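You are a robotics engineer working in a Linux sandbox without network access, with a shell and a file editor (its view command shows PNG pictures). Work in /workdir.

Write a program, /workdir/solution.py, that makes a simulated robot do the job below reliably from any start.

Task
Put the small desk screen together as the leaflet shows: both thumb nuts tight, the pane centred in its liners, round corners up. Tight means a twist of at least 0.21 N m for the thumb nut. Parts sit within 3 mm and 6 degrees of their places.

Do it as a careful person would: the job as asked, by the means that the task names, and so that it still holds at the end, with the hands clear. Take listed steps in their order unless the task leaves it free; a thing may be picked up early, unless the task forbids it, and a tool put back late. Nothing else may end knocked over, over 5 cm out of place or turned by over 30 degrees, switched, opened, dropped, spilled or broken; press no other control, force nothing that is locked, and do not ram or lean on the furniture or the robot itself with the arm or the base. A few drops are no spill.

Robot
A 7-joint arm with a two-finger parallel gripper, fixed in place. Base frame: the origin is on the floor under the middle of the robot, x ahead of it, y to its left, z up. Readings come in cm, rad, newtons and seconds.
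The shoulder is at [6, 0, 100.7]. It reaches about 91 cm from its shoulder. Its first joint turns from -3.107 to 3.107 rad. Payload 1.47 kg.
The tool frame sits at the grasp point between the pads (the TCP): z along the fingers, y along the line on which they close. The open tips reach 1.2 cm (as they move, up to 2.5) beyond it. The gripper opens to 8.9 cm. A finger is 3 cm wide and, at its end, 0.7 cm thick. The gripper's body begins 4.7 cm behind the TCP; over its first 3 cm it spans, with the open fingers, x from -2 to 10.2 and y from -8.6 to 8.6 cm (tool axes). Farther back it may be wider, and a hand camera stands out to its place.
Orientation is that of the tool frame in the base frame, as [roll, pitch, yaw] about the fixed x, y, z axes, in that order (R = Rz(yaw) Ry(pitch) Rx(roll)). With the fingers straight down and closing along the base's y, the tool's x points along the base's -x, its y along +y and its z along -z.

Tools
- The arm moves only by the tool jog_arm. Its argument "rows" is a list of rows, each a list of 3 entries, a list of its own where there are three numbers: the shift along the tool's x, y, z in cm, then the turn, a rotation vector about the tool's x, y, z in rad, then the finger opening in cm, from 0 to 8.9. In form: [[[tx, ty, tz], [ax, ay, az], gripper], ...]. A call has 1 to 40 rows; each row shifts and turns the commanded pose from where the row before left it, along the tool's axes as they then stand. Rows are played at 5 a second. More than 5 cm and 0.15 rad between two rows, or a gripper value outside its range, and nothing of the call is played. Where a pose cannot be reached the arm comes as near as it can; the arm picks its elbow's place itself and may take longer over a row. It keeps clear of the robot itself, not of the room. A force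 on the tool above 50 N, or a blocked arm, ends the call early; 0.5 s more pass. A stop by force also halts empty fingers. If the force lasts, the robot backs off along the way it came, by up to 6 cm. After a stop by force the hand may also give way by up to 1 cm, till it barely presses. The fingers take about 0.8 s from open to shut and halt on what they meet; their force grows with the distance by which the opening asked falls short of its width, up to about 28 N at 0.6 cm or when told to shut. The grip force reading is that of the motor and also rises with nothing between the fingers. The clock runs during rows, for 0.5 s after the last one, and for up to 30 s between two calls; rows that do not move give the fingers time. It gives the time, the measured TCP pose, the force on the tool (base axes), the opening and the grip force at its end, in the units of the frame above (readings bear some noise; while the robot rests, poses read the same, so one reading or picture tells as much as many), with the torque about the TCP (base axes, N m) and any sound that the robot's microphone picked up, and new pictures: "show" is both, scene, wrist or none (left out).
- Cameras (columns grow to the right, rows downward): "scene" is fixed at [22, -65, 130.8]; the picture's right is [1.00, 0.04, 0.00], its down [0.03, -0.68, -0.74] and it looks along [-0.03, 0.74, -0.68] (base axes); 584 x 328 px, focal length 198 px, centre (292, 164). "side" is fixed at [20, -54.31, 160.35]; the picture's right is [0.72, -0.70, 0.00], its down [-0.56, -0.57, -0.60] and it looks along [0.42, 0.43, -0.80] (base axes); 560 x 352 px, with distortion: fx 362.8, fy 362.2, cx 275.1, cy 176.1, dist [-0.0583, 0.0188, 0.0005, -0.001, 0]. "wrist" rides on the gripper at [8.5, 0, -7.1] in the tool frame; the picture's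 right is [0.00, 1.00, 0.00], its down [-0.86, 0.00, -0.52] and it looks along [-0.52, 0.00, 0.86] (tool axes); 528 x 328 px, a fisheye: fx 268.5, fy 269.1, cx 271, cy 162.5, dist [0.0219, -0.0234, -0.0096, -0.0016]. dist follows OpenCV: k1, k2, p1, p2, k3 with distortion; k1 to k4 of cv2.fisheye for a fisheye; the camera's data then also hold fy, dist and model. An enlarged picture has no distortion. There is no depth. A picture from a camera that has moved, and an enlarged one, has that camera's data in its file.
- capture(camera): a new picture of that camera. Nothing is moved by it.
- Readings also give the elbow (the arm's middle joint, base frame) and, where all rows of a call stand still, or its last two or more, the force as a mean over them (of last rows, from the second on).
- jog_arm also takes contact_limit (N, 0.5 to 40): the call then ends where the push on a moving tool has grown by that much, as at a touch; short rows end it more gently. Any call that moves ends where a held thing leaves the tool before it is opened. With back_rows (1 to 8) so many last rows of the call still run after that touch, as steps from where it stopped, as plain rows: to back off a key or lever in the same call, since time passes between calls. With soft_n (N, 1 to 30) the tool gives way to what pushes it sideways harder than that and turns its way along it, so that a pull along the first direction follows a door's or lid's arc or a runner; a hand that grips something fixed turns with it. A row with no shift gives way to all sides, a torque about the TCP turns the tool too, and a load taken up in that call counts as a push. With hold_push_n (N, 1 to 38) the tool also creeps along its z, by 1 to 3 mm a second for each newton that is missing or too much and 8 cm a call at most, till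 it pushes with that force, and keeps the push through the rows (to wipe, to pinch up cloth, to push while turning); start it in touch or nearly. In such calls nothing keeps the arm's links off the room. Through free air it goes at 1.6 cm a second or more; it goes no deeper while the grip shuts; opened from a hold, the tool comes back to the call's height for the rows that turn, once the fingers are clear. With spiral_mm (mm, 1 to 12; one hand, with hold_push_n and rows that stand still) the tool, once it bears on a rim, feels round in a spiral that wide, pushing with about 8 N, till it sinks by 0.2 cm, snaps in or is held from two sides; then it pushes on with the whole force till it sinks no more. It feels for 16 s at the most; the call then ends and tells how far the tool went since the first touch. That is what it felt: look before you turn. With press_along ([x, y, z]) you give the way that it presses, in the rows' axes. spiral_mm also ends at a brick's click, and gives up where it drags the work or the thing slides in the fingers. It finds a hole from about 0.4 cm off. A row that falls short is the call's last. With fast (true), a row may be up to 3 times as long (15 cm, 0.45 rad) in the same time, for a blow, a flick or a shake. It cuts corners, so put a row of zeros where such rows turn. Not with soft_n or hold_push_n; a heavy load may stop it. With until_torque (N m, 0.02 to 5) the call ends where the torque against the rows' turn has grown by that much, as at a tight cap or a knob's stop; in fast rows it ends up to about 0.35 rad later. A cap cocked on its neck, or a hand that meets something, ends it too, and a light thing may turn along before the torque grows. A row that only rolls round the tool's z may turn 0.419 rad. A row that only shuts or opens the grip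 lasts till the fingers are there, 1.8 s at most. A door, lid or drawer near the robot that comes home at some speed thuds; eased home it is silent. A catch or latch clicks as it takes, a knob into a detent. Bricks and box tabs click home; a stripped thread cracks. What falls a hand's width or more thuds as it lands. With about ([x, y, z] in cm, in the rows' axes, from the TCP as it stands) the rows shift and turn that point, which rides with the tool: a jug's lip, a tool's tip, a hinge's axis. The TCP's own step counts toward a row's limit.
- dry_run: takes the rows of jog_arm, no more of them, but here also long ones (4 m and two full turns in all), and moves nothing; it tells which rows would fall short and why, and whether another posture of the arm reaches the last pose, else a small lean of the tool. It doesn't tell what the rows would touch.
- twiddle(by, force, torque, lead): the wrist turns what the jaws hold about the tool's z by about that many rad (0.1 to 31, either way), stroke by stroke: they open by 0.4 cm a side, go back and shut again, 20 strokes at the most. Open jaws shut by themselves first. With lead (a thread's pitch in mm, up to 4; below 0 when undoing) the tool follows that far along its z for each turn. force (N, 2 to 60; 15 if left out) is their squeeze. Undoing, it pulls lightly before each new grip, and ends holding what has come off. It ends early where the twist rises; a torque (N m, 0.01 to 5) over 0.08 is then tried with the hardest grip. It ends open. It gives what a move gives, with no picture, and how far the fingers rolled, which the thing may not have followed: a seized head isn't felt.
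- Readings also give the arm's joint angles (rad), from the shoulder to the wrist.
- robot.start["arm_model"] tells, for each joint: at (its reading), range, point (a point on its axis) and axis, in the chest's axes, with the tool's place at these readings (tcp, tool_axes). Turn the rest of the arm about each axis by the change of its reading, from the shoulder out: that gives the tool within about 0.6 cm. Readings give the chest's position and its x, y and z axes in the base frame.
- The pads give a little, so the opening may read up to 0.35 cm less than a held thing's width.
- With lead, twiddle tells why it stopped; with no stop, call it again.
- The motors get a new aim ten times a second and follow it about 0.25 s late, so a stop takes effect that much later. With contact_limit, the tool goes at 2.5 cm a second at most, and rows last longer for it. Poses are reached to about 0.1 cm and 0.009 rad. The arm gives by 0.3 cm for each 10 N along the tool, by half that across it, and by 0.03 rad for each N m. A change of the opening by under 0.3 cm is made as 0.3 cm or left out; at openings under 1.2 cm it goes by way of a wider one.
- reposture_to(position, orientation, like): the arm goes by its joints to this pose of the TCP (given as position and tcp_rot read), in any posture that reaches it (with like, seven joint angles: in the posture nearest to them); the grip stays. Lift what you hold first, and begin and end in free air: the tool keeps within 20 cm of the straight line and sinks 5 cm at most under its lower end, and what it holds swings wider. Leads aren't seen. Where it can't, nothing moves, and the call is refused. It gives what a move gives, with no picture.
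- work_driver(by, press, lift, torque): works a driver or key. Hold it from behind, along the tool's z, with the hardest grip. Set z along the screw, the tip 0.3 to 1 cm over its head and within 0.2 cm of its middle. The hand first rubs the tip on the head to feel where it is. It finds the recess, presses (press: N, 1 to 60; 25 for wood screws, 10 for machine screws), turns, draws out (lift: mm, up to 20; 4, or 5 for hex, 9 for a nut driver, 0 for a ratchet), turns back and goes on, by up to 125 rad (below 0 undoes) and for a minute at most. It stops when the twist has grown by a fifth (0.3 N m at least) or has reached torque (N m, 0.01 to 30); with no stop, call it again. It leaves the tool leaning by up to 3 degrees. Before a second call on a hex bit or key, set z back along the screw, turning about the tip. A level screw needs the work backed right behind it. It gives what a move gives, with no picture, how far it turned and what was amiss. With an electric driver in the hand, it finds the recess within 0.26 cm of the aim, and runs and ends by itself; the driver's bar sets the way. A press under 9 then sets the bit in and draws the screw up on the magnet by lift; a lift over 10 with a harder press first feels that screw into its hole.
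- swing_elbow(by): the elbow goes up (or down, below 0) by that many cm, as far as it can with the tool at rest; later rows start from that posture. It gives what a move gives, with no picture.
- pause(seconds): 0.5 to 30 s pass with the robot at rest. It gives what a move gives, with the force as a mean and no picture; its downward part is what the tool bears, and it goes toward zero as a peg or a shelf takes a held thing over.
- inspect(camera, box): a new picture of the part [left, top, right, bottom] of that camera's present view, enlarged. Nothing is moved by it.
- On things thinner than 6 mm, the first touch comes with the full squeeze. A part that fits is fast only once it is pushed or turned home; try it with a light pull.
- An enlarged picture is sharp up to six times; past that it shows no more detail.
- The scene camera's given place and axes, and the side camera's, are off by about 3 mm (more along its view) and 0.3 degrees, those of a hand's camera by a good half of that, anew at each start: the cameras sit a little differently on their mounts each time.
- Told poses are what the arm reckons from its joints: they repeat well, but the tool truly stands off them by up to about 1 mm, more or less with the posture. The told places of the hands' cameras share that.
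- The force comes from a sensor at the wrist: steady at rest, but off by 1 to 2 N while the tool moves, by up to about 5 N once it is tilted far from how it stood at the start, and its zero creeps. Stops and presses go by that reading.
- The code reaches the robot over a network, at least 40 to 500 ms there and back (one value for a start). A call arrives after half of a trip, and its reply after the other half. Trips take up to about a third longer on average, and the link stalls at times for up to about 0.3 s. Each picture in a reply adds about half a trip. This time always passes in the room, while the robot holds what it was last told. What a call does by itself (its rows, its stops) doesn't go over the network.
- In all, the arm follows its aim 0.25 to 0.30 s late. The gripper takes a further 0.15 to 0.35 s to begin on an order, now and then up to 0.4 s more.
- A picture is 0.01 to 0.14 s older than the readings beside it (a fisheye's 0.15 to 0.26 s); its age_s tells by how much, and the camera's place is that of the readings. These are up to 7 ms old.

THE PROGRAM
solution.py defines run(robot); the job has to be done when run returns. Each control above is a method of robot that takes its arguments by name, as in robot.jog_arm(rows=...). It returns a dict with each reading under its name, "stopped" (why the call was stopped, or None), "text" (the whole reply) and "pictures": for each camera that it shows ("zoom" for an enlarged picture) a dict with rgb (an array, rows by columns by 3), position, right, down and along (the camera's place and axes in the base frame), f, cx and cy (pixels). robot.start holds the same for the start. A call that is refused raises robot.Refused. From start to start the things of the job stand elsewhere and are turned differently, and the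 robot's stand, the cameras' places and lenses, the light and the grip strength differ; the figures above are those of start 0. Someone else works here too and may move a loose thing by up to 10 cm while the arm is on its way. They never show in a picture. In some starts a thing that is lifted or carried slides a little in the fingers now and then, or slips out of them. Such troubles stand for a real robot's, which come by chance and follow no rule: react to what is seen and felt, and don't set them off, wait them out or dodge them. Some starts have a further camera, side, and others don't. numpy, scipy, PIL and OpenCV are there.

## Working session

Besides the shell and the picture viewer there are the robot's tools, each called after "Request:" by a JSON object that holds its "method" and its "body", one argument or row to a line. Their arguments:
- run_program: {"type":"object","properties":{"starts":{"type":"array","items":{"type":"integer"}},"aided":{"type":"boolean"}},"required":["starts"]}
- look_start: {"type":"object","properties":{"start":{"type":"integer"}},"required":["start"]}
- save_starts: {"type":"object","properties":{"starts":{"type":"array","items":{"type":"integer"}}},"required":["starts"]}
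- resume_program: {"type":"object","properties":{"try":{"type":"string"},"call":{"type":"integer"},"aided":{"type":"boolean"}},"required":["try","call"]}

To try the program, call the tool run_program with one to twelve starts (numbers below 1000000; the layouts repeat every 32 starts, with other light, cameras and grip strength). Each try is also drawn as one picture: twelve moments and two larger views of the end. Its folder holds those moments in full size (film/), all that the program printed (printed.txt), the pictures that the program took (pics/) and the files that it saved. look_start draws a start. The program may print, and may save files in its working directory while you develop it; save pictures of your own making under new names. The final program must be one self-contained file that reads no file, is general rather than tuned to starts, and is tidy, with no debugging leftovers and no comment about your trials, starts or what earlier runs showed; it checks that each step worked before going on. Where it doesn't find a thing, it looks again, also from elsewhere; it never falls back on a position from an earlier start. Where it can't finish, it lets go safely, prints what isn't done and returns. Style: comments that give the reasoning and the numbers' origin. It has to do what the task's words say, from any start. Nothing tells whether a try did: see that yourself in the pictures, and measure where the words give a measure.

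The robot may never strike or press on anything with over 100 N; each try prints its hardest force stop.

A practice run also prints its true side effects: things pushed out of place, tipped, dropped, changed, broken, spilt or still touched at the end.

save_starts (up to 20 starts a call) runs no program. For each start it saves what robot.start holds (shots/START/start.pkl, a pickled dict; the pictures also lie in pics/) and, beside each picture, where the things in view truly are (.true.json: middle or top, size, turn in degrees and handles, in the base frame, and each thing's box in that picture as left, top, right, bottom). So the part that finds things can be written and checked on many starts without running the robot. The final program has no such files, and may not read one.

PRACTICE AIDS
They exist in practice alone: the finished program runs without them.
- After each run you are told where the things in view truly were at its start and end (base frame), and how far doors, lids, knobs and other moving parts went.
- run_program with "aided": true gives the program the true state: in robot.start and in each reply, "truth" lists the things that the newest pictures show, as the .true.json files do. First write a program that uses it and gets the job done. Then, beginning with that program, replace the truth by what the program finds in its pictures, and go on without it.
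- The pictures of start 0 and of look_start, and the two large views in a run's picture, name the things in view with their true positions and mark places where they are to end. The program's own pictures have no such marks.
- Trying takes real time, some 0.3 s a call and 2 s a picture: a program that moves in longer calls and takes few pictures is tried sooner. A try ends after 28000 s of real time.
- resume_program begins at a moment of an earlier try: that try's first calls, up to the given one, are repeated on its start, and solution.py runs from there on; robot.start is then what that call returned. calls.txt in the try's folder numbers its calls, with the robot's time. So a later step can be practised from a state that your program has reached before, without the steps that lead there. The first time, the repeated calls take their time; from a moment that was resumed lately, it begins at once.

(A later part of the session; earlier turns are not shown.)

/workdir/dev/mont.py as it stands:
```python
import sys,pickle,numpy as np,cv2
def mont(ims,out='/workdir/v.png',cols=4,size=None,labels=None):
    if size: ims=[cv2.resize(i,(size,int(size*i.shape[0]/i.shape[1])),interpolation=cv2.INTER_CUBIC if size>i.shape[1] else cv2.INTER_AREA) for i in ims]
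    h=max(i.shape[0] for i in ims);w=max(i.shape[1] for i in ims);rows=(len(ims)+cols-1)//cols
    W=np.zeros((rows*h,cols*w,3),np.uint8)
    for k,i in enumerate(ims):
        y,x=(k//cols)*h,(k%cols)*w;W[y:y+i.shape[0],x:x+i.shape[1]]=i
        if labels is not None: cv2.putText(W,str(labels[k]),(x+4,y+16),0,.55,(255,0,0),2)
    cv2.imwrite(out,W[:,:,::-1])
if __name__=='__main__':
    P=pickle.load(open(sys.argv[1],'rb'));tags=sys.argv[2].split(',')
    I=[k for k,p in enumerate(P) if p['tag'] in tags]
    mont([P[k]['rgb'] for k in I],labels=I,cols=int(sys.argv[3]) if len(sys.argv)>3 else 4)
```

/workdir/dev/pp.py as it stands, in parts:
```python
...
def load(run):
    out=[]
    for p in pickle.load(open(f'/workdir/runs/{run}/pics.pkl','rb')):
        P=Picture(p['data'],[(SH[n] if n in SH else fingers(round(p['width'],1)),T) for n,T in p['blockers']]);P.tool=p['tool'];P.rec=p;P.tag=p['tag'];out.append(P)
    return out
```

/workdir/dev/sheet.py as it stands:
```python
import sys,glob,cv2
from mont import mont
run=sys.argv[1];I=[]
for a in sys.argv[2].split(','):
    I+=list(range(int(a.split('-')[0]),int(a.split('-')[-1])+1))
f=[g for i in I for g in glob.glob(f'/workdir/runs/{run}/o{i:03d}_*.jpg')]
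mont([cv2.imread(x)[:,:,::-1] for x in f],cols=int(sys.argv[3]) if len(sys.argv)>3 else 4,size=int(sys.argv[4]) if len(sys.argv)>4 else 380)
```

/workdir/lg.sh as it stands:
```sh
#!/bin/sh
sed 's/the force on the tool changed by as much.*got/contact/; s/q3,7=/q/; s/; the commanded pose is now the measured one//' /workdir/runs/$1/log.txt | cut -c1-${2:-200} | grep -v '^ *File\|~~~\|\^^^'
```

```bash
cd /workdir && ./lg.sh 016_start5 170 | grep -v 'twid'
```

```text
FIT 0 foot plate foot plate [64.72, -10.15, 75.06] yaw -89.0 lean 0.0 share 0.91 n 600
FIT 1 foot plate foot plate [64.7, -10.24, 75.2] yaw -89.0 lean 0.1 share 0.97 n 591
FIT 2 tray tray [59.08, 25.87, 74.64] yaw 102.2 lean 0.1 share 0.85 n 199
FIT 3 tray tray [58.79, 25.45, 74.62] yaw 102.2 lean 0.0 share 0.97 n 172
FIT 4 pane pane [70.79, -10.13, 76.15] yaw 90.8 lean 0.2 share 0.60 n 266
FIT 5 pane pane [70.2, -9.01, 76.25] yaw 90.9 lean 0.2 share 0.41 n 259
FIT 6 pane pane [88.44, -90.35, 76.2] yaw 102.8 lean 0.0 share 0.04 n 78
FIT 7 pane pane [57.56, -4.66, 76.17] yaw 92.0 lean 0.3 share 0.51 n 205
FIT 8 pane pane [66.81, -37.76, 76.11] yaw 16.0 lean 0.1 share 0.70 n 208
FIT 9 pane pane [66.63, -37.76, 76.08] yaw 16.0 lean 0.0 share 0.64 n 254
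FIT 10 pane pane [78.08, 71.36, 76.15] yaw 8.5 lean 0.0 share 0.72 n 256
FIT 11 pane pane [78.18, 72.92, 75.95] yaw 9.2 lean 0.1 share 0.37 n 293
FIT 12 pane pane [60.25, -39.56, 76.08] yaw 15.9 lean 0.0 share 0.91 n 268
FIT 13 pane pane [60.13, -39.68, 76.06] yaw 16.1 lean 0.1 share 0.99 n 255
FIT 14 clamp clamp [58.04, 30.99, 75.34] yaw -71.9 lean 0.1 share 0.90 n 720
FIT 14 clamp clamp [59.8, 22.73, 75.33] yaw -82.7 lean 0.1 share 0.88 n 638
FIT 15 thumb nut thumb nut [53.05, 21.78, 75.21] yaw -0.0 lean 0.0 share 0.90 n 177
FIT 15 thumb nut thumb nut [54.19, 16.69, 75.31] yaw -3.8 lean 0.0 share 0.88 n 186
FIT 16 liner liner [50.76, 32.16, 75.07] yaw 114.3 lean 0.1 share 0.90 n 334
FIT 16 liner liner [51.85, 27.19, 75.13] yaw 82.3 lean 0.0 share 0.82 n 169
FIT 17 clamp clamp [57.97, 30.61, 75.39] yaw -72.0 lean 0.1 share 0.88 n 455
  #32 jog_ n=13 {'contact_limit': 6} t=102.9 p=[63.38, 32.34, 79.25] F=[0.0, 0.0, 0.2] T=[0.02, 0.01, 0.0] w=4.47 g=0.0 q1.0,-2.5 
FIT 18 held clamp [57.98, 30.55, 75.45] yaw -72.2 lean 0.1 share 0.88 n 337
   in hand change [-0.05  0.11  0.09] [-0.11  0.01 -0.36]
FIT 19 at_foot plate foot plate [64.51, -10.57, 75.1] yaw -89.2 lean 0.0 share 0.90 n 493
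FIT 20 at_foot plate foot plate [64.51, -10.57, 75.1] yaw -89.2 lean 0.0 share 0.90 n 493
   vs expected [0.32, -0.2, -0.1] yaw -0.2 lean 0.1
FIT 21 held clamp [61.26, -3.83, 79.2] yaw -89.2 lean 1.3 share 0.94 n 338
   in hand change [-0.07  0.02  0.09] [ 0.03  1.19 -0.14]
  #43 jog_ n=3 {'contact_limit': 8} t=116.8 p=[66.74, -0.35, 82.45] F=[0.1, 0.1, -1.0] T=[0.0, 0.02, 0.01] w=3.28 g=28.0 q1.1,-2.7 
  #48 jog_ n=22 {'contact_limit': 4} t=127.1 p=[66.79, -0.42, 79.77] F=[0.1, 0.1, 0.6] T=[-0.01, -0.03, 0.0] w=3.28 g=27.3 q1.1,-2.7 ["stopped in row 20: contact"]
TOUCH left 0.34
FIT 22 placed clamp [61.05, -0.63, 75.82] yaw -88.8 lean 0.8 share 0.92 n 451
   PLACED off [0.02, 0.07, 0.12] yaw 0.4 lean 0.8
FIT 23 clamp clamp [59.74, 22.41, 75.42] yaw -83.0 lean 0.2 share 0.87 n 449
  #57 jog_ n=13 {'contact_limit': 6} t=141.1 p=[65.45, 23.12, 79.34] F=[-0.2, 0.3, 0.3] T=[-0.04, -0.02, 0.0] w=4.56 g=0.1 q1.0,-2.4 
FIT 24 held clamp [59.75, 22.38, 75.44] yaw -83.3 lean 0.2 share 0.90 n 340
   in hand change [-0.04  0.07  0.07] [-0.16  0.23 -0.23]
FIT 25 at_foot plate foot plate [64.6, -10.52, 75.21] yaw -89.1 lean 0.3 share 0.95 n 492
FIT 26 at_foot plate foot plate [64.6, -10.52, 75.21] yaw -89.1 lean 0.3 share 0.95 n 492
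   vs expected [-0.04, 0.09, 0.12] yaw 0.1 lean 0.3
FIT 27 held clamp [61.33, -24.07, 79.12] yaw -89.3 lean 0.3 share 0.94 n 340
   in hand change [-0.02 -0.    0.02] [-0.12  0.23 -0.13]
  #68 jog_ n=2 {'contact_limit': 8} t=155.5 p=[67.11, -20.38, 82.65] F=[-0.1, 0.1, -1.0] T=[-0.01, -0.02, 0.0] w=3.28 g=27.7 q1.2,-3.0 
  #73 jog_ n=22 {'contact_limit': 4} t=166.0 p=[67.21, -20.36, 79.82] F=[-0.1, -0.1, 1.1] T=[-0.02, -0.03, 0.0] w=3.28 g=27.3 q1.2,-3.0 ["stopped in row 21: contact"]
TOUCH left 0.19
FIT 28 placed clamp [61.46, -20.51, 75.8] yaw -89.2 lean 0.9 share 0.96 n 448
   PLACED off [-0.06, 0.1, 0.02] yaw -0.1 lean 0.9
FIT 29 thumb nut thumb nut [52.99, 21.77, 75.44] yaw -0.0 lean 0.2 share 0.90 n 186
  #82 jog_ n=8 {'contact_limit': 6} t=182.2 p=[52.84, 21.73, 78.45] F=[-0.1, -0.2, 0.8] T=[0.03, 0.0, 0.0] w=3.97 g=0.0 q1.0,-0.1 
FIT 30 held thumb nut [52.67, 21.98, 75.5] yaw -0.0 lean 0.5 share 0.98 n 130
   in hand change [-0.13  0.24  0.07] [ 0.26 -0.47 -0.04]
FIT 31 at_clamp clamp [61.0, -0.63, 75.91] yaw -88.8 lean 0.3 share 0.69 n 435
FIT 32 at_clamp clamp [61.0, -0.63, 75.91] yaw -88.8 lean 0.3 share 0.69 n 435
   vs expected [0.05, -0.05, 0.04] yaw 0.3 lean 0.0
FIT 33 at_stud stud [60.93, -0.59, 75.96] yaw -88.8 lean 0.2 share 0.93 n 151
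FIT 34 at_stud stud [60.93, -0.59, 75.96] yaw -88.8 lean 0.2 share 0.93 n 151
   vs expected [-0.05, -0.08, 0.05] yaw -0.0 lean 0.2
FIT 35 held thumb nut [61.12, -3.58, 82.99] yaw -89.2 lean 0.5 share 0.98 n 131
   in hand change [ 0.01  0.01 -0.01] [ 0.07 -0.03 -0.  ]
  #93 jog_ n=10 {'contact_limit': 8} t=199.6 p=[61.13, -0.47, 82.01] F=[0.0, 0.0, -0.1] T=[0.0, 0.0, 0.0] w=2.69 g=27.7 q1.3,-2.5 
  #97 jog_ n=12 {'contact_limit': 4} t=206.7 p=[61.14, -0.48, 80.45] F=[0.0, -0.3, 0.5] T=[0.0, 0.04, 0.0] w=2.69 g=27.8 q1.3,-2.5 ["stopped in row 11: contact"]
TOUCH left -0.04
FIT 36 placed thumb nut [61.14, -0.51, 76.59] yaw -88.8 lean 0.1 share 0.90 n 186
   PLACED off [-0.12, 0.14, -0.12] yaw 0.0 lean 0.4
FIT 37 thumb nut thumb nut [54.22, 16.68, 75.41] yaw -3.8 lean 0.1 share 0.94 n 186
  #151 jog_ n=8 {'contact_limit': 6} t=516.9 p=[54.31, 16.74, 78.45] F=[-0.3, 0.1, 0.1] T=[0.0, -0.04, 0.0] w=4.03 g=0.1 q0.1,-0.1 
FIT 38 held thumb nut [54.15, 16.93, 75.43] yaw -3.8 lean 0.5 share 1.00 n 130
   in hand change [-0.21  0.1   0.05] [-0.43 -0.25 -0.05]
FIT 39 at_clamp clamp [61.37, -20.54, 75.77] yaw -89.1 lean 0.3 share 0.79 n 435
FIT 40 at_clamp clamp [61.37, -20.54, 75.77] yaw -89.1 lean 0.3 share 0.79 n 435
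   vs expected [-0.03, 0.01, -0.01] yaw 0.0 lean 0.2
FIT 41 at_stud stud [61.26, -20.62, 75.86] yaw -89.1 lean 0.3 share 0.91 n 151
FIT 42 at_stud stud [61.26, -20.62, 75.86] yaw -89.1 lean 0.3 share 0.91 n 151
   vs expected [0.08, -0.11, 0.09] yaw 0.0 lean 0.1
FIT 43 held thumb nut [61.43, -23.59, 82.89] yaw -89.1 lean 0.5 share 0.94 n 130
   in hand change [ 0.   -0.    0.01] [-0.08 -0.3  -0.02]
  #162 jog_ n=10 {'contact_limit': 8} t=536.7 p=[61.36, -20.56, 81.95] F=[-0.1, 0.2, -0.6] T=[-0.03, -0.02, 0.0] w=2.69 g=27.6 q-0.5,2.5 
  #167 jog_ n=12 {'contact_limit': 4} t=545.2 p=[61.38, -20.55, 80.39] F=[-0.2, 0.1, 0.5] T=[0.0, -0.01, -0.01] w=2.73 g=28.4 q-0.5,2.5 ["stopped in row 11: contact"]
TOUCH left -0.03
FIT 44 placed thumb nut [61.41, -20.6, 76.52] yaw -89.1 lean 0.3 share 0.89 n 186
   PLACED off [0.05, 0.04, -0.05] yaw -0.0 lean 0.5
FIT 45 liner liner [50.8, 32.0, 75.32] yaw 114.3 lean 0.1 share 0.99 n 214
  #221 jog_ n=8 {'contact_limit': 6} t=843.6 p=[50.84, 32.01, 81.61] F=[-0.3, 0.1, 0.3] T=[-0.01, -0.05, -0.01] w=3.36 g=0.0 q0.2,0.3 
FIT 46 held liner [50.85, 32.15, 75.46] yaw 113.2 lean 0.8 share 0.68 n 127
   in hand change [-0.24  0.04  0.13] [ 0.6  -0.78 -1.1 ]
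FIT 47 at_clamp clamp [60.86, -0.66, 75.78] yaw -89.0 lean 0.2 share 0.72 n 1181
FIT 48 at_clamp clamp [60.86, -0.66, 75.78] yaw -89.0 lean 0.2 share 0.72 n 1181
   vs expected [0.08, -0.19, -0.09] yaw 0.1 lean 0.2
FIT 49 held liner [67.08, -3.6, 83.7] yaw -89.6 lean 1.2 share 0.73 n 126
   in hand change [ 0.15  0.06 -0.15] [ 0.76  0.17 -0.48]
  #232 jog_ n=3 {'contact_limit': 8} t=862.4 p=[66.76, -0.48, 89.35] F=[-0.5, 0.2, 0.3] T=[-0.01, -0.08, 0.0] w=2.16 g=28.0 q-0.5,2.9 
  #234 jog_ n=31 {'contact_limit': 4} t=868.1 p=[66.79, -0.52, 86.57] F=[2.7, 0.0, -0.2] T=[0.02, -0.16, -0.04] w=2.16 g=27.8 q-0.5,2.9 ["stopped in row 19: contact"]
TOUCH left 1.68
  #235 jog_ n=10 {'hold_push_n': 12, 'spiral_mm': 3, 'press_along': [0.016999181178498725, 0.024586621536293374, 0.9995531631087422]} t=888.0 p=[66.73, -0.49, 84.76] F=[6
SPIRAL left [-0.   -0.   -0.13]
FIT 50 placed liner [66.56, -0.51, 78.47] yaw -89.8 lean 0.4 share 0.97 n 120
   PLACED off [-0.05, -0.1, -0.09] yaw -0.8 lean 0.2
FIT 51 liner liner [51.98, 27.13, 75.32] yaw 82.1 lean 0.1 share 1.00 n 212
  #243 jog_ n=8 {'contact_limit': 6} t=904.3 p=[51.9, 27.09, 81.56] F=[-0.2, 0.2, 0.2] T=[-0.03, -0.05, -0.01] w=3.44 g=0.1 q0.1,0.7 
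FIT 52 held liner [52.05, 27.19, 75.44] yaw 81.6 lean 0.9 share 0.73 n 125
   in hand change [-0.26  0.1   0.11] [ 0.85 -0.47 -0.56]
FIT 53 at_clamp clamp [61.28, -20.54, 75.66] yaw -88.9 lean 0.2 share 0.74 n 1172
FIT 54 at_clamp clamp [61.28, -20.54, 75.66] yaw -88.9 lean 0.2 share 0.74 n 1172
   vs expected [-0.04, -0.08, -0.12] yaw 0.2 lean 0.1
FIT 55 held liner [67.45, -23.63, 83.53] yaw -89.4 lean 0.4 share 0.62 n 124
   in hand change [ 0.19 -0.07 -0.19] [-0.4  -0.14 -0.25]
  #254 jog_ n=3 {'contact_limit': 8} t=921.9 p=[67.27, -20.34, 89.26] F=[-0.6, -0.1, 0.2] T=[0.01, -0.09, -0.01] w=2.12 g=28.1 q-0.5,2.6 
  #259 jog_ n=31 {'contact_limit': 4} t=932.1 p=[67.3, -20.34, 86.4] F=[2.5, -0.5, -0.8] T=[-0.05, -0.17, -0.05] w=2.12 g=27.8 q-0.5,2.6 ["stopped in row 20: contact"]
TOUCH left 1.59
  #260 jog_ n=10 {'hold_push_n': 12, 'spiral_mm': 3, 'press_along': [0.009999833334166663, 0.010591925882311937, 0.99989390159126]} t=951.6 p=[67.29, -20.51, 84.77] F=[5.
SPIRAL left [ 0.07 -0.14 -0.04]
FIT 56 placed liner [67.08, -20.42, 78.45] yaw -87.8 lean 0.2 share 0.99 n 110
   PLACED off [-0.01, -0.0, -0.0] yaw 1.1 lean 0.1
FIT 57 pane pane [60.14, -39.67, 76.06] yaw 16.0 lean 0.1 share 0.98 n 257
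FIT 58 pane_near pane [60.1, -39.54, 76.03] yaw 16.0 lean 0.2 share 0.88 n 165
   vs expected [-0.0, 0.13, -0.03] yaw 0.0 lean 0.1 tilt 0.0
  #270 jog_ n=13 {'contact_limit': 6} t=977.5 p=[60.15, -39.59, 90.5] F=[-0.4, 0.0, 0.3] T=[0.01, -0.06, -0.01] w=3.49 g=0.1 q-0.0,-0.9 
FIT 59 held pane [60.05, -39.32, 76.25] yaw 15.9 lean 0.2 share 1.00 n 36
   in hand change [-0.22  0.14  0.24] [ 0.05 -0.18 -0.15]
  #273 jog_ n=11 {'contact_limit': 15} t=983.1 p=[60.09, -39.59, 95.45] F=[-0.3, 0.1, -3.6] T=[-0.02, -0.04, -0.01] w=0.61 g=27.6 q-0.0,-0.9 
FIT 60 at_assembly assembly [64.62, -10.42, 75.12] yaw -88.8 lean 0.2 share 0.85 n 1408
FIT 61 at_assembly assembly [64.62, -10.42, 75.12] yaw -88.8 lean 0.2 share 0.85 n 1408
   vs expected [-0.1, 0.02, -0.1] yaw 0.3 lean 0.2
FIT 62 held pane [71.49, -12.33, 85.11] yaw -90.3 lean 8.9 share 0.76 n 54
   in hand change [ 0.27  0.05 -0.51] [-0.23 -9.43 -1.12]
  #282 jog_ n=4 {'contact_limit': 8} t=998.4 p=[66.93, -10.49, 98.54] F=[0.3, 0.3, -3.0] T=[-0.11, -0.21, 0.06] w=0.61 g=27.4 q0.2,1.3 
  #284 jog_ n=35 {'contact_limit': 4} t=1004.3 p=[66.83, -10.41, 96.05] F=[0.1, -0.7, -1.9] T=[0.15, -0.13, 0.06] w=0.61 g=27.6 q0.2,1.3 ["stopped in row 19: contact"]
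TOUCH left 2.45
  #285 jog_ n=10 {'hold_push_n': 12, 'spiral_mm': 3, 'press_along': [0.17410813759359595, -0.013384634557096195, 0.9846355711538468]} t=1024.9 p=[67.08, -9.85, 93.25] F=[
SPIRAL left [ 0.23  0.61 -0.35]
  #286 jog_ n=7 {'contact_limit': 7} t=1026.9 p=[67.08, -9.9, 93.27] F=[0.5, 0.5, -0.8] T=[-0.18, -0.19, 0.07] w=0.61 g=27.1 q0.2,1.4 ["stopped in row 6: contact"]
FIT 63 pane_in pane [66.79, -10.28, 78.83] yaw -88.8 lean 1.0 share 1.00 n 208
FIT 64 at_foot plate foot plate [64.35, -10.62, 75.0] yaw -88.9 lean 0.2 share 0.84 n 1294
   vs expected [0.19, -0.27, -0.12] yaw -0.2 lean 0.0
   PANE off [-0.3, 0.02, 0.08] yaw 0.2 lean 0.8 [-0.84 -0.04  0.17]
  #292 jog_ n=14 {'contact_limit': 6} t=1044.3 p=[67.02, -9.76, 93.27] F=[-0.2, -0.1, 0.1] T=[0.02, -0.03, -0.01] w=3.49 g=0.1 q0.2,1.4 
  #294 jog_ n=3 {'contact_limit': 15} t=1047.6 p=[67.06, -9.75, 93.69] F=[-0.1, 0.0, -3.6] T=[0.04, -0.06, 0.01] w=0.61 g=27.7 q0.2,1.4 
  #295 jog_ n=2 {'contact_limit': 10} t=1048.8 p=[67.08, -10.07, 93.78] F=[-0.3, 0.0, -3.3] T=[0.02, -0.04, -0.01] w=0.61 g=27.4 q0.2,1.4 
  #296 jog_ n=7 {'contact_limit': 7} t=1051.5 p=[67.14, -10.07, 93.3] F=[0.0, 0.0, -1.3] T=[0.03, -0.03, 0.01] w=0.61 g=27.8 q0.1,1.4 ["stopped in row 7: contact"]
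FIT 65 pane_in pane [66.8, -10.6, 78.82] yaw -88.9 lean 0.4 share 1.00 n 210
FIT 66 at_foot plate foot plate [64.36, -10.61, 74.99] yaw -89.0 lean 0.2 share 0.86 n 1292
   vs expected [0.18, -0.26, -0.13] yaw -0.2 lean 0.0
   PANE off [0.04, 0.02, 0.08] yaw 0.1 lean 0.2 [-0.17  0.1   0.1 ]
```

```bash
cd /workdir && ./lg.sh 016_start1 200 | grep -v 'twid' | sed -n '/FIT 4[3-9]/,$p' | head -70; echo =====4;  ./lg.sh 016_start4 200 | grep -v twid | tail -42 | head -30
```

```text
FIT 43 at_stud stud [75.14, -7.77, 75.91] yaw 76.8 lean 0.2 share 0.77 n 150
   vs expected [-0.01, 0.06, -0.03] yaw 0.0 lean 0.0
FIT 44 held thumb nut [74.45, -10.42, 82.99] yaw 76.6 lean 0.1 share 0.96 n 139
   in hand change [ 0.04  0.   -0.04] [ 0.01 -0.01 -0.05]
  #158 jog_ n=10 {'contact_limit': 8} t=511.8 p=[75.08, -7.55, 81.92] F=[-0.4, 0.4, 0.0] T=[-0.04, -0.05, 0.02] w=2.81 g=28.2 q-0.8,3.0 
  #163 jog_ n=12 {'contact_limit': 4} t=518.4 p=[75.13, -7.72, 81.31] F=[-0.5, 0.0, 1.1] T=[0.0, -0.05, 0.01] w=2.81 g=27.9 q-0.8,3.0 ["stopped in row 7: contact"]
TOUCH left 0.8
  #164 jog_ n=10 {'hold_push_n': 5, 'spiral_mm': 3, 'press_along': [0.0029999955000020243, -0.008592509185852156, 0.9999585835487841]} t=521.8 p=[75.02, -7.61, 80.66] F=[0.4, 0.9, 1.1] T=[0.0, -0.03, 
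SPIRAL left [-0.08  0.02  0.15]
FIT 45 placed thumb nut [75.02, -7.68, 76.83] yaw 76.8 lean 0.2 share 0.89 n 186
   PLACED off [0.05, 0.19, 0.09] yaw 0.0 lean 0.3
FIT 46 liner liner [57.91, 23.17, 75.52] yaw 70.6 lean 0.1 share 1.00 n 212
  #219 jog_ n=8 {'contact_limit': 6} t=815.4 p=[57.93, 23.18, 81.73] F=[-0.6, -0.2, 1.0] T=[0.07, -0.1, 0.01] w=3.37 g=0.0 q0.0,0.8 
FIT 47 held liner [57.99, 23.11, 75.63] yaw 70.1 lean 0.9 share 0.90 n 113
   in hand change [0.11 0.1  0.14] [ 0.83 -0.09 -0.46]
FIT 48 at_clamp clamp [70.59, -27.29, 75.85] yaw 76.5 lean 0.2 share 0.55 n 1239
FIT 49 at_clamp clamp [70.59, -27.29, 75.85] yaw 76.5 lean 0.2 share 0.55 n 1239
   vs expected [-0.29, -0.02, -0.18] yaw -0.4 lean 0.2
Trouble: the clamp is not where it was
t: 827.1 | position: [64.17, -28.66, 90.17] | tcp_rot: [-3.126, 0.0, 2.92] | wrist_force: [-0.8, -0.2, 0.4] | wrist_torque: [0.05, -0.11, 0.01] | width: 2.11 | grip_force: 28.1 | joint angles: [-0.082
FIT 50 foot plate foot plate [69.52, -16.38, 75.41] yaw 77.2 lean 0.2 share 0.88 n 1480
FIT 51 at_clamp clamp [70.54, -27.22, 76.11] yaw 76.5 lean 0.1 share 0.78 n 1232
FIT 52 at_clamp clamp [70.54, -27.22, 76.11] yaw 76.5 lean 0.1 share 0.78 n 1232
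   vs expected [-0.35, -0.0, 0.06] yaw -0.7 lean 0.1
FIT 53 held liner [64.45, -28.71, 83.98] yaw 77.1 lean 0.1 share 0.73 n 115
   in hand change [ 0.17  0.1  -0.15] [ 0.14 -0.08  0.03]
  #239 jog_ n=3 {'contact_limit': 8} t=851.6 p=[64.6, -25.6, 89.56] F=[-0.7, -0.1, 0.6] T=[0.04, -0.1, 0.01] w=2.11 g=27.8 q-0.6,2.8 
  #244 jog_ n=31 {'contact_limit': 4} t=863.2 p=[64.72, -25.77, 84.94] F=[-0.6, 0.2, 1.4] T=[0.02, -0.09, 0.01] w=2.11 g=27.5 q-0.6,2.7 ["stopped in row 31: contact"]
TOUCH left -0.19
FIT 54 placed liner [64.96, -25.93, 78.96] yaw 76.7 lean 0.3 share 0.99 n 122
   PLACED off [-0.05, -0.07, 0.07] yaw 0.2 lean 0.3
FIT 55 liner liner [57.79, 28.1, 75.54] yaw 102.6 lean 0.0 share 0.99 n 212
  #252 jog_ n=8 {'contact_limit': 6} t=877.5 p=[57.84, 28.15, 81.75] F=[-0.8, 0.0, 0.7] T=[0.04, -0.12, 0.02] w=3.43 g=0.0 q0.1,0.3 
FIT 56 held liner [57.88, 28.2, 75.63] yaw 102.5 lean 0.5 share 0.88 n 120
   in hand change [0.07 0.22 0.15] [ 0.1  -0.14 -0.16]
FIT 57 at_clamp clamp [75.18, -7.77, 76.18] yaw 76.6 lean 0.2 share 0.81 n 1186
FIT 58 at_clamp clamp [75.18, -7.77, 76.18] yaw 76.6 lean 0.2 share 0.81 n 1186
   vs expected [-0.36, -0.22, 0.21] yaw -0.6 lean 0.2
FIT 59 held liner [68.8, -9.22, 83.81] yaw 77.1 lean 0.5 share 0.71 n 120
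   in hand change [ 0.17 -0.03 -0.16] [-0.11 -0.2  -0.04]
  #263 jog_ n=2 {'contact_limit': 8} t=894.2 p=[69.24, -6.19, 89.63] F=[-0.9, 0.0, 0.7] T=[0.03, -0.14, 0.01] w=2.11 g=28.5 q-0.7,3.0 
  #268 jog_ n=31 {'contact_limit': 4} t=902.0 p=[69.36, -6.21, 87.74] F=[-0.3, -0.1, 0.6] T=[0.02, -0.15, 0.01] w=2.11 g=28.1 q-0.7,3.0 ["stopped in row 14: contact"]
TOUCH left 2.54
  #269 jog_ n=10 {'hold_push_n': 12, 'spiral_mm': 3, 'press_along': [0.008999878500492074, 0.0005926295527924883, 0.9999593246613531]} t=912.9 p=[69.23, -6.18, 84.91] F=[-0.3, -0.9, 1.9] T=[0.0, -0.1,
SPIRAL left [-0.02  0.01 -0.29]
FIT 60 placed liner [69.55, -6.45, 78.87] yaw 76.6 lean 0.4 share 1.00 n 117
   PLACED off [-0.02, -0.03, -0.09] yaw -0.0 lean 0.1
FIT 61 pane pane [62.39, -47.36, 76.42] yaw 0.1 lean 0.3 share 0.98 n 250
  #276 jog_ n=40  t=929.5 p=[61.68, -35.84, 103.71] F=[-0.4, -0.2, 0.6] T=[0.08, -0.07, 0.01] w=3.53 g=0.1 q-0.1,-1.5 ['out of reach, approached as far as the arm can: row 11 (row 11: the arm is stret
Trouble: the arm fell short of a pose
t: 929.5 | position: [61.68, -35.84, 103.71] | tcp_rot: [3.135, 0.166, 0.935] | wrist_force: [-0.4, -0.2, 0.6] | wrist_torque: [0.08, -0.07, 0.01] | width: 3.53 | grip_force: 0.1 | joint angles: [-0.4
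FIT 63 foot plate foot plate [69.46, -16.51, 75.36] yaw 76.8 lean 0.2 share 0.89 n 1576
FIT 64 pane pane [62.4, -47.41, 76.43] yaw 0.0 lean 0.4 share 0.98 n 250
  #286 jog_ n=40  t=949.3 p=[62.15, -35.75, 104.38] F=[-0.2, -0.3, 0.7] T=[0.09, -0.04, 0.03] w=3.46 g=0.0 q-0.2,-1.7 ['out of reach, approached as far as the arm can: row 7 (row 7: the arm is stretch
Trouble: the arm fell short of a pose
t: 949.3 | position: [62.15, -35.75, 104.38] | tcp_rot: [3.136, 0.164, 1.109] | wrist_force: [-0.2, -0.3, 0.7] | wrist_torque: [0.09, -0.04, 0.03] | width: 3.46 | grip_force: 0.0 | joint angles: [-0.4
FIT 66 foot plate foot plate [69.45, -16.5, 75.4] yaw 76.8 lean 0.3 share 0.89 n 1579
FIT 67 pane pane [62.39, -47.37, 76.44] yaw 0.1 lean 0.5 share 0.96 n 252
  #296 jog_ n=40  t=969.0 p=[62.37, -35.69, 104.57] F=[-0.3, -0.3, 0.3] T=[0.09, -0.05, 0.02] w=3.46 g=0.0 q-0.3,-1.8 ['out of reach, approached as far as the arm can: row 6 (row 6: the arm is stretch
Trouble: the arm fell short of a pose
t: 969.0 | position: [62.37, -35.69, 104.57] | tcp_rot: [3.14, 0.171, 1.187] | wrist_force: [-0.3, -0.3, 0.3] | wrist_torque: [0.09, -0.05, 0.02] | width: 3.46 | grip_force: 0.0 | joint angles: [-0.45
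FIT 69 foot plate foot plate [69.48, -16.47, 75.38] yaw 76.8 lean 0.3 share 0.90 n 1570
Traceback (most recent call last):
<run_path>.Trouble: gave up
=====4
   in hand change [ 0.15  0.09 -0.01] [-0.07 -0.12  0.07]
FIT 38 at_clamp clamp [55.57, -17.37, 75.83] yaw -116.7 lean 0.3 share 0.80 n 409
FIT 39 at_clamp clamp [55.57, -17.37, 75.83] yaw -116.7 lean 0.3 share 0.80 n 409
   vs expected [0.01, 0.09, 0.09] yaw 0.3 lean 0.1
FIT 40 at_stud stud [55.5, -17.28, 75.89] yaw -116.7 lean 0.3 share 0.93 n 150
FIT 41 at_stud stud [55.5, -17.28, 75.89] yaw -116.7 lean 0.3 share 0.93 n 150
   vs expected [-0.06, -0.1, 0.05] yaw 0.0 lean 0.0
FIT 42 held thumb nut [54.1, -19.92, 82.99] yaw -116.9 lean 0.4 share 0.92 n 130
   in hand change [ 0.02  0.   -0.03] [ 0.08 -0.25  0.05]
  #154 jog_ n=10 {'contact_limit': 8} t=484.9 p=[55.34, -17.08, 82.07] F=[-0.3, -0.1, -0.7] T=[0.02, -0.05, 0.01] w=2.72 g=23.9 q-0.8,2.9 
  #159 jog_ n=12 {'contact_limit': 4} t=492.4 p=[55.36, -17.06, 80.62] F=[-0.5, -0.2, 0.0] T=[0.03, -0.04, 0.02] w=2.72 g=24.2 q-0.8,2.9 ["stopped in row 10: contact"]
TOUCH left 0.06
FIT 43 placed thumb nut [55.43, -17.07, 76.7] yaw -116.7 lean 0.3 share 0.93 n 186
   PLACED off [-0.21, -0.26, 0.07] yaw 0.0 lean 0.4
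FIT 44 liner liner [60.26, 28.51, 75.33] yaw 72.9 lean 0.3 share 0.99 n 212
  #214 jog_ n=9 {'contact_limit': 6} t=810.9 p=[60.28, 28.48, 81.59] F=[-0.4, -0.1, 0.2] T=[0.0, -0.06, 0.0] w=3.37 g=0.1 q0.1,0.8 
FIT 45 held liner [60.4, 28.5, 75.49] yaw 72.4 lean 0.7 share 0.87 n 116
   in hand change [0.06 0.2  0.18] [ 1.03 -0.53 -0.45]
  #218 jog_ n=31  t=820.9 p=[70.97, 1.36, 90.54] F=[-0.3, -0.4, -0.2] T=[0.03, -0.06, 0.0] w=2.11 g=23.5 q-1.8,3.1 ['out of reach, approached as far as the arm can: row 31 (row 31: joint 7 at its end 
Trouble: the arm fell short of a pose
t: 820.9 | position: [70.97, 1.36, 90.54] | tcp_rot: [-3.115, 0.012, 2.725] | wrist_force: [-0.3, -0.4, -0.2] | wrist_torque: [0.03, -0.06, 0.0] | width: 2.11 | grip_force: 23.5 | joint angles: [0.686
  #220 jog_ n=3  t=822.8 p=[70.97, 1.52, 91.54] F=[-0.4, 0.0, 0.0] T=[-0.01, -0.08, 0.0] w=2.11 g=23.5 q-1.8,3.1 ['out of reach, approached as far as the arm can: row 1 (row 1: joint 7 at its end (1 i
Traceback (most recent call last):
```

```bash
cd /workdir && ./lg.sh 016_start7 170 | grep -v 'twid' | sed -n '13,68p' | grep -v '^  #'; echo ====6; ./lg.sh 016_start6 170 | grep -v 'twid\|^  #\|FIT' 
```

```text
FIT 10 thumb nut thumb nut [53.58, 23.99, 75.89] yaw 0.1 lean 0.0 share 0.85 n 176
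FIT 11 liner liner [53.83, 34.17, 76.09] yaw 101.8 lean 0.1 share 0.94 n 278
FIT 11 liner liner [53.69, 29.33, 75.97] yaw 68.1 lean 0.2 share 0.85 n 193
FIT 12 clamp clamp [60.43, 31.06, 75.76] yaw -84.8 lean 0.2 share 0.58 n 460
FIT 13 clamp clamp [60.06, 31.52, 76.01] yaw -85.7 lean 0.1 share 0.75 n 767
FIT 13 clamp clamp [60.15, 23.34, 76.45] yaw -96.6 lean 0.1 share 0.64 n 742
FIT 14 thumb nut thumb nut [53.51, 18.94, 75.96] yaw 0.1 lean 0.0 share 0.88 n 177
FIT 14 thumb nut thumb nut [53.59, 23.98, 75.87] yaw 0.1 lean 0.0 share 0.84 n 176
FIT 15 liner liner [53.84, 34.12, 76.09] yaw 102.0 lean 0.1 share 0.92 n 277
FIT 15 liner liner [53.71, 29.32, 75.91] yaw 68.0 lean 0.1 share 0.83 n 193
FIT 16 clamp clamp [60.2, 31.06, 75.4] yaw -84.8 lean 0.1 share 0.60 n 467
FIT 17 clamp clamp [60.29, 31.6, 75.46] yaw -85.4 lean 0.1 share 0.86 n 768
FIT 17 clamp clamp [60.15, 23.33, 76.28] yaw -96.5 lean 0.0 share 0.68 n 738
FIT 18 thumb nut thumb nut [53.5, 18.92, 75.93] yaw -3.1 lean 0.0 share 0.90 n 181
FIT 18 thumb nut thumb nut [53.58, 23.97, 75.87] yaw 0.1 lean 0.0 share 0.84 n 176
FIT 19 liner liner [53.84, 34.12, 76.09] yaw 102.3 lean 0.1 share 0.89 n 274
FIT 19 liner liner [53.71, 29.3, 75.99] yaw 67.2 lean 0.2 share 0.84 n 193
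FIT 20 clamp clamp [60.51, 31.13, 75.04] yaw -85.3 lean 0.2 share 0.90 n 468
FIT 21 held clamp [60.58, 31.01, 75.01] yaw -85.1 lean 0.5 share 0.88 n 337
   in hand change [ 0.04  0.12 -0.03] [-0.31  0.15  0.13]
FIT 22 at_foot plate foot plate [59.22, -8.61, 74.76] yaw 89.6 lean 0.1 share 0.98 n 503
FIT 23 at_foot plate foot plate [59.22, -8.61, 74.76] yaw 89.6 lean 0.1 share 0.98 n 503
   vs expected [-0.01, 0.26, -0.12] yaw 0.0 lean 0.1
FIT 24 held clamp [62.86, -14.93, 79.02] yaw 89.8 lean 0.2 share 0.94 n 337
   in hand change [-0.    0.    0.03] [-0.    0.16  0.08]
TOUCH left 2.24
SPIRAL left [-0.02 -0.03  0.45]
FIT 25 placed clamp [62.46, -18.72, 75.37] yaw 88.9 lean 1.6 share 0.95 n 456
   PLACED off [-0.08, 0.08, -0.01] yaw -0.7 lean 1.6
FIT 26 clamp clamp [60.05, 22.69, 75.93] yaw -96.1 lean 0.1 share 0.62 n 475
FIT 27 clamp clamp [60.16, 23.34, 76.31] yaw -96.6 lean 0.0 share 0.70 n 737
FIT 28 thumb nut thumb nut [53.52, 18.95, 75.93] yaw 3.7 lean 0.0 share 0.89 n 181
FIT 28 thumb nut thumb nut [53.6, 23.98, 75.85] yaw 0.1 lean 0.0 share 0.82 n 176
FIT 29 liner liner [53.86, 34.13, 76.07] yaw 102.0 lean 0.1 share 0.93 n 278
FIT 29 liner liner [53.72, 29.32, 75.95] yaw 68.0 lean 0.2 share 0.85 n 193
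FIT 30 clamp clamp [60.18, 22.69, 75.89] yaw -95.9 lean 0.2 share 0.53 n 468
FIT 31 clamp clamp [60.17, 23.32, 76.24] yaw -96.5 lean 0.0 share 0.68 n 736
FIT 32 thumb nut thumb nut [53.52, 18.93, 75.95] yaw -2.5 lean 0.0 share 0.88 n 181
FIT 32 thumb nut thumb nut [53.61, 23.96, 75.9] yaw 0.1 lean 0.0 share 0.85 n 176
FIT 33 liner liner [53.85, 34.1, 76.08] yaw 102.1 lean 0.1 share 0.91 n 276
FIT 33 liner liner [53.71, 29.3, 75.9] yaw 68.5 lean 0.2 share 0.84 n 193
FIT 34 clamp clamp [60.22, 22.71, 75.79] yaw -96.0 lean 0.3 share 0.58 n 471
FIT 35 clamp clamp [60.17, 23.33, 76.44] yaw -96.6 lean 0.1 share 0.66 n 739
FIT 36 thumb nut thumb nut [53.53, 18.96, 75.98] yaw -2.3 lean 0.0 share 0.91 n 181
FIT 36 thumb nut thumb nut [53.62, 23.98, 75.87] yaw 0.1 lean 0.0 share 0.82 n 176
FIT 37 liner liner [53.87, 34.1, 76.1] yaw 102.8 lean 0.1 share 0.88 n 274
FIT 37 liner liner [53.72, 29.31, 75.93] yaw 68.1 lean 0.2 share 0.85 n 193
Trouble: no clamp was found
t: 179.1 | position: [54.67, 24.57, 96.16] | tcp_rot: [3.14, -0.548, 0.466] | wrist_force: [-0.4, -0.3, -0.3] | wrist_torque: [0.05, -0.05, -0.01] | width: 8.89 | grip_fo
FIT 39 foot plate foot plate [59.46, -8.62, 74.86] yaw 89.6 lean 0.1 share 0.88 n 1056
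FIT 40 clamp clamp [60.16, 23.33, 76.44] yaw -96.7 lean 0.0 share 0.68 n 738
FIT 41 thumb nut thumb nut [53.54, 18.94, 75.94] yaw 1.7 lean 0.0 share 0.90 n 182
====6
   in hand change [-0.04  0.    0.  ] [-0.28  0.42 -0.09]
   vs expected [0.26, -0.38, -0.02] yaw -0.1 lean 0.5
   in hand change [-0.   -0.    0.01] [ 0.03 -0.04 -0.01]
TOUCH left 0.1
   PLACED off [-0.01, 0.07, 0.0] yaw -0.2 lean 1.2
   in hand change [-0.    0.05 -0.  ] [-0.24  0.38 -0.09]
   vs expected [-0.01, -0.11, -0.11] yaw 0.0 lean 0.2
   in hand change [-0.03  0.    0.05] [-0.09  0.52 -0.05]
TOUCH left 0.14
   PLACED off [0.01, -0.03, 0.03] yaw 0.3 lean 0.8
   in hand change [0.13 0.12 0.07] [-0.3  -0.02 -0.09]
   vs expected [-0.07, 0.16, 0.12] yaw 0.1 lean 0.2
   vs expected [0.05, -0.06, 0.08] yaw -0.0 lean 0.1
   in hand change [-0.01 -0.    0.02] [ 0.08 -0.23 -0.05]
TOUCH left -0.02
   PLACED off [0.16, 0.01, -0.0] yaw 0.0 lean 0.3
   in hand change [0.16 0.09 0.06] [ 0.34 -0.07 -0.04]
   vs expected [0.04, -0.06, 0.03] yaw 0.6 lean 0.2
   vs expected [-0.02, 0.04, 0.06] yaw 0.0 lean 0.0
   in hand change [-0.   -0.    0.01] [-0.02 -0.13  0.  ]
TOUCH left -0.02
   PLACED off [0.05, 0.1, 0.01] yaw -0.0 lean 0.3
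   in hand change [0.16 0.06 0.09] [ 0.58 -0.19 -0.  ]
   vs expected [0.01, 0.04, 0.1] yaw 0.2 lean 0.2
   in hand change [ 0.18 -0.02 -0.17] [ 0.01 -0.12  0.13]
TOUCH left 1.21
SPIRAL left [ 0.08 -0.12 -0.14]
   PLACED off [0.03, -0.09, -0.01] yaw 0.5 lean 0.2
   in hand change [0.09 0.13 0.1 ] [0.02 0.23 0.81]
   vs expected [0.06, -0.11, 0.04] yaw 0.7 lean 0.1
   in hand change [ 0.16 -0.01 -0.15] [0.19 0.02 0.2 ]
TOUCH left 0.05
   PLACED off [0.01, -0.04, -0.01] yaw 0.2 lean 0.2
   vs expected [0.0, -0.0, -0.05] yaw -0.2 lean 0.4 tilt 0.0
   in hand change [0.16 0.02 0.35] [0.22 1.12 0.19]
   vs expected [0.1, 0.23, 0.03] yaw -0.1 lean 0.2
   in hand change [ 0.12 -0.01  0.03] [ 0.24 -0.16 -0.16]
TOUCH left 0.41
   vs expected [-0.03, -0.31, -0.07] yaw 0.2 lean 0.0
   PANE off [0.81, -0.06, 0.17] yaw -0.5 lean 1.3 [-1.29 -0.23 -0.53]
   vs expected [-0.02, -0.31, -0.09] yaw 0.2 lean 0.0
   PANE off [0.03, 0.07, 0.02] yaw -0.3 lean 0.5 [ 0.5  -0.   -0.35]
```

```bash
cd /workdir && python3 dev/sheet.py 016_start7 12,13,20,26,27,30 3 528 && cp v.png v2.png && python3 dev/sheet.py 016_start5 46,49,47,62,52,55 3 528
```

```text
(no output)
```

View /workdir/v2.png

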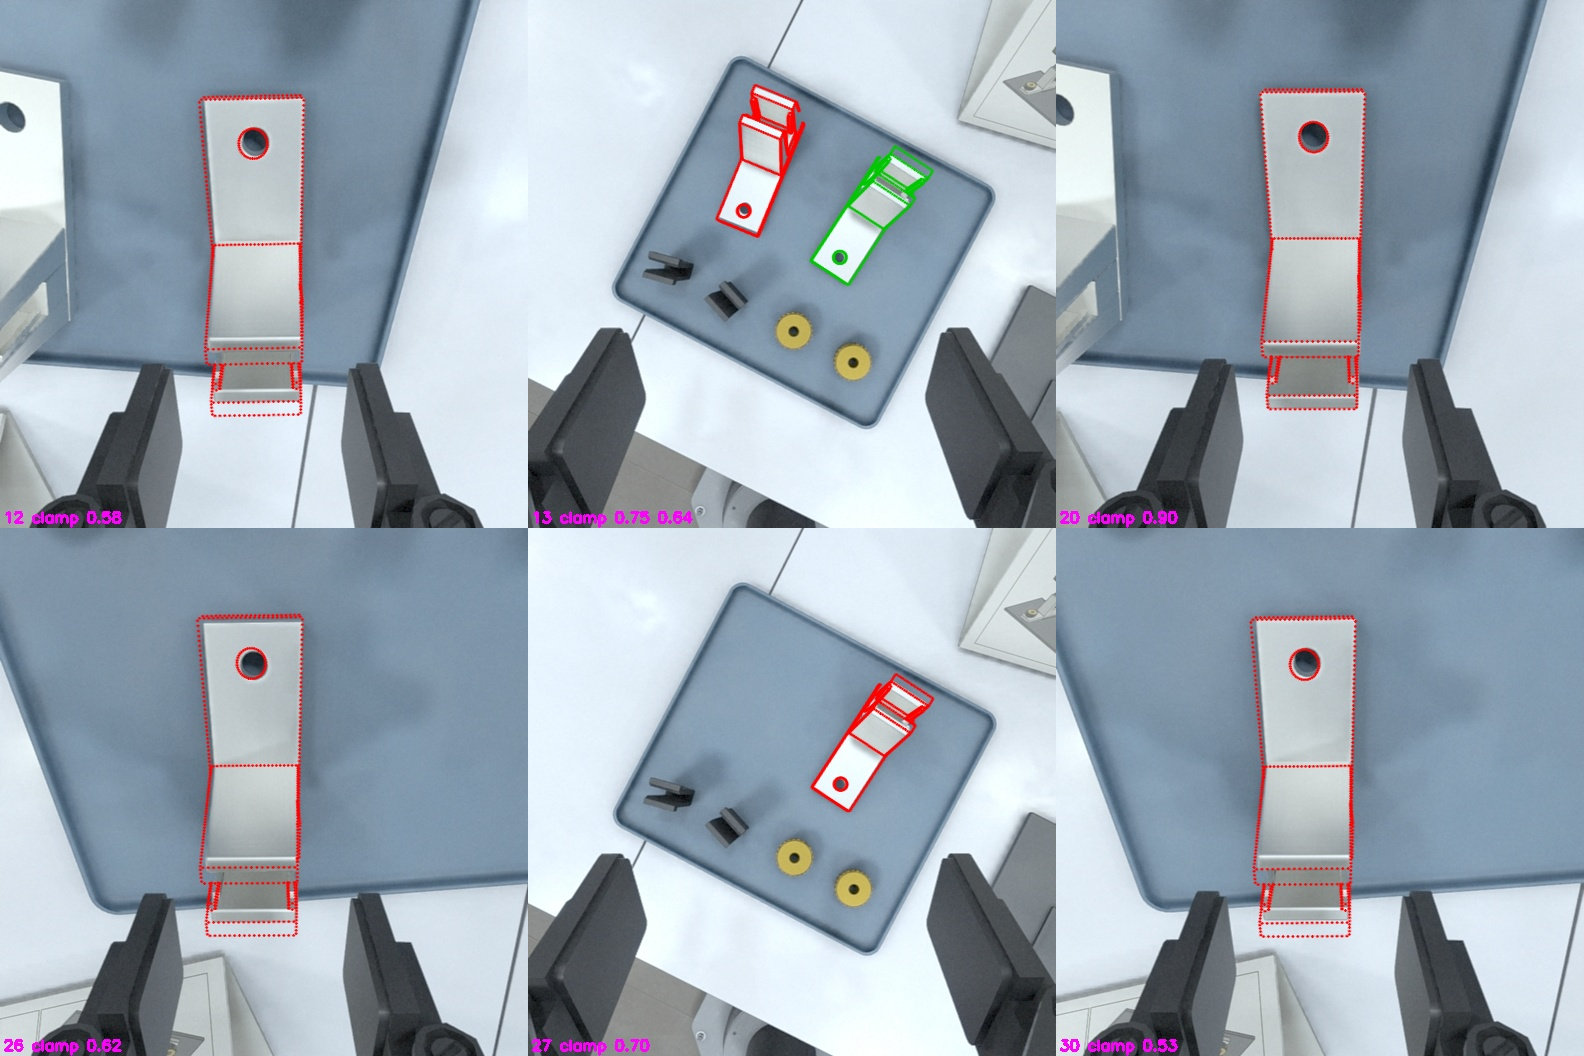

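View /workdir/v.png

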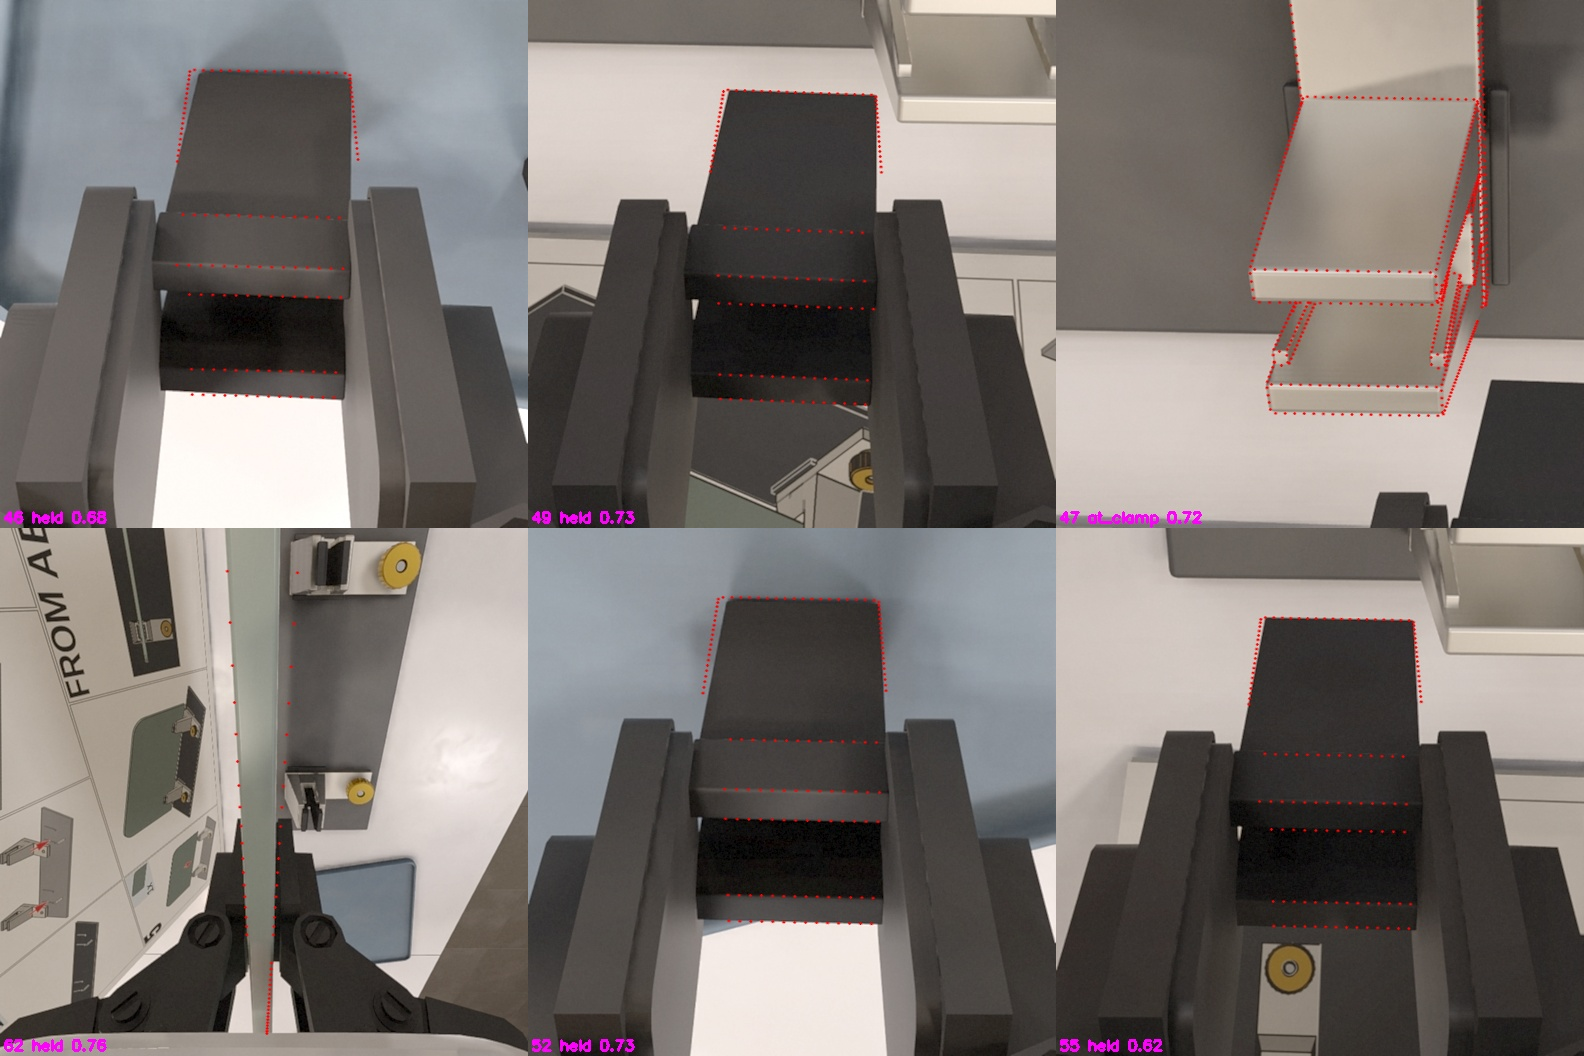

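```bash
cd /workdir && python3 dev/sheet.py 016_start3 22,25,26,19,23,24 3 528; grep -n '#6[4-9]' runs/016_start3/log.txt | cut -c1-700; python3 - <<'E'
import pickle,numpy as np
from lib import *
P=pickle.load(open('runs/016_start3/pics.pkl','rb'))
for k in (22,23,24,25,26): print(k,P[k]['tool'][:3,3].round(2),np.degrees(Rotation.from_matrix(P[k]['tool'][:3,:3]).as_euler('xyz')).round(1))
E
```

```text
44:  #64 jog_ n=2 {'contact_limit': 8} t=130.7 p=[59.83, -6.03, 83.1] F=[-0.3, -0.4, -1.5] T=[0.06, -0.03, 0.01] w=3.28 g=27.7 q3,7=0.7,-0.3 
45:  #67 jog_ n=22 {'contact_limit': 4} t=136.1 p=[59.89, -6.1, 81.14] F=[1.4, 0.7, -1.5] T=[-0.01, 0.03, 0.01] w=3.28 g=27.3 q3,7=0.7,-0.2 ["stopped in row 13: the force on the tool changed by as much as was asked; the commanded pose now lies on the row's line, as far along as the tool got"]
47:  #68 jog_ n=10 {'hold_push_n': 8, 'spiral_mm': 3, 'press_along': [-0.053973759826109545, -0.010577015453032156, 0.9984863344054038]} t=153.7 p=[59.86, -6.11, 80.31] F=[1.3, 2.4, 5.4] T=[0.04, -0.07, 0.2] w=3.28 g=27.2 q3,7=0.7,-0.3 ['mean force: [-0.36, 0.79, 5.55]', 'the tool went since the first touch: [-0.01, -0.07, -0.12]']
22 [70.96 16.51 79.61] [179.7   0.3 177.8]
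23 [61.22 -9.26 83.3 ] [179.5  -0.5  24.8]
24 [58.27 -2.94 83.31] [179.6  -0.5  24.8]
25 [58.28 -2.95 83.3 ] [179.6  -0.5  24.8]
26 [59.53 -6.33 86.45] [178.7  -2.7  26.9]
```

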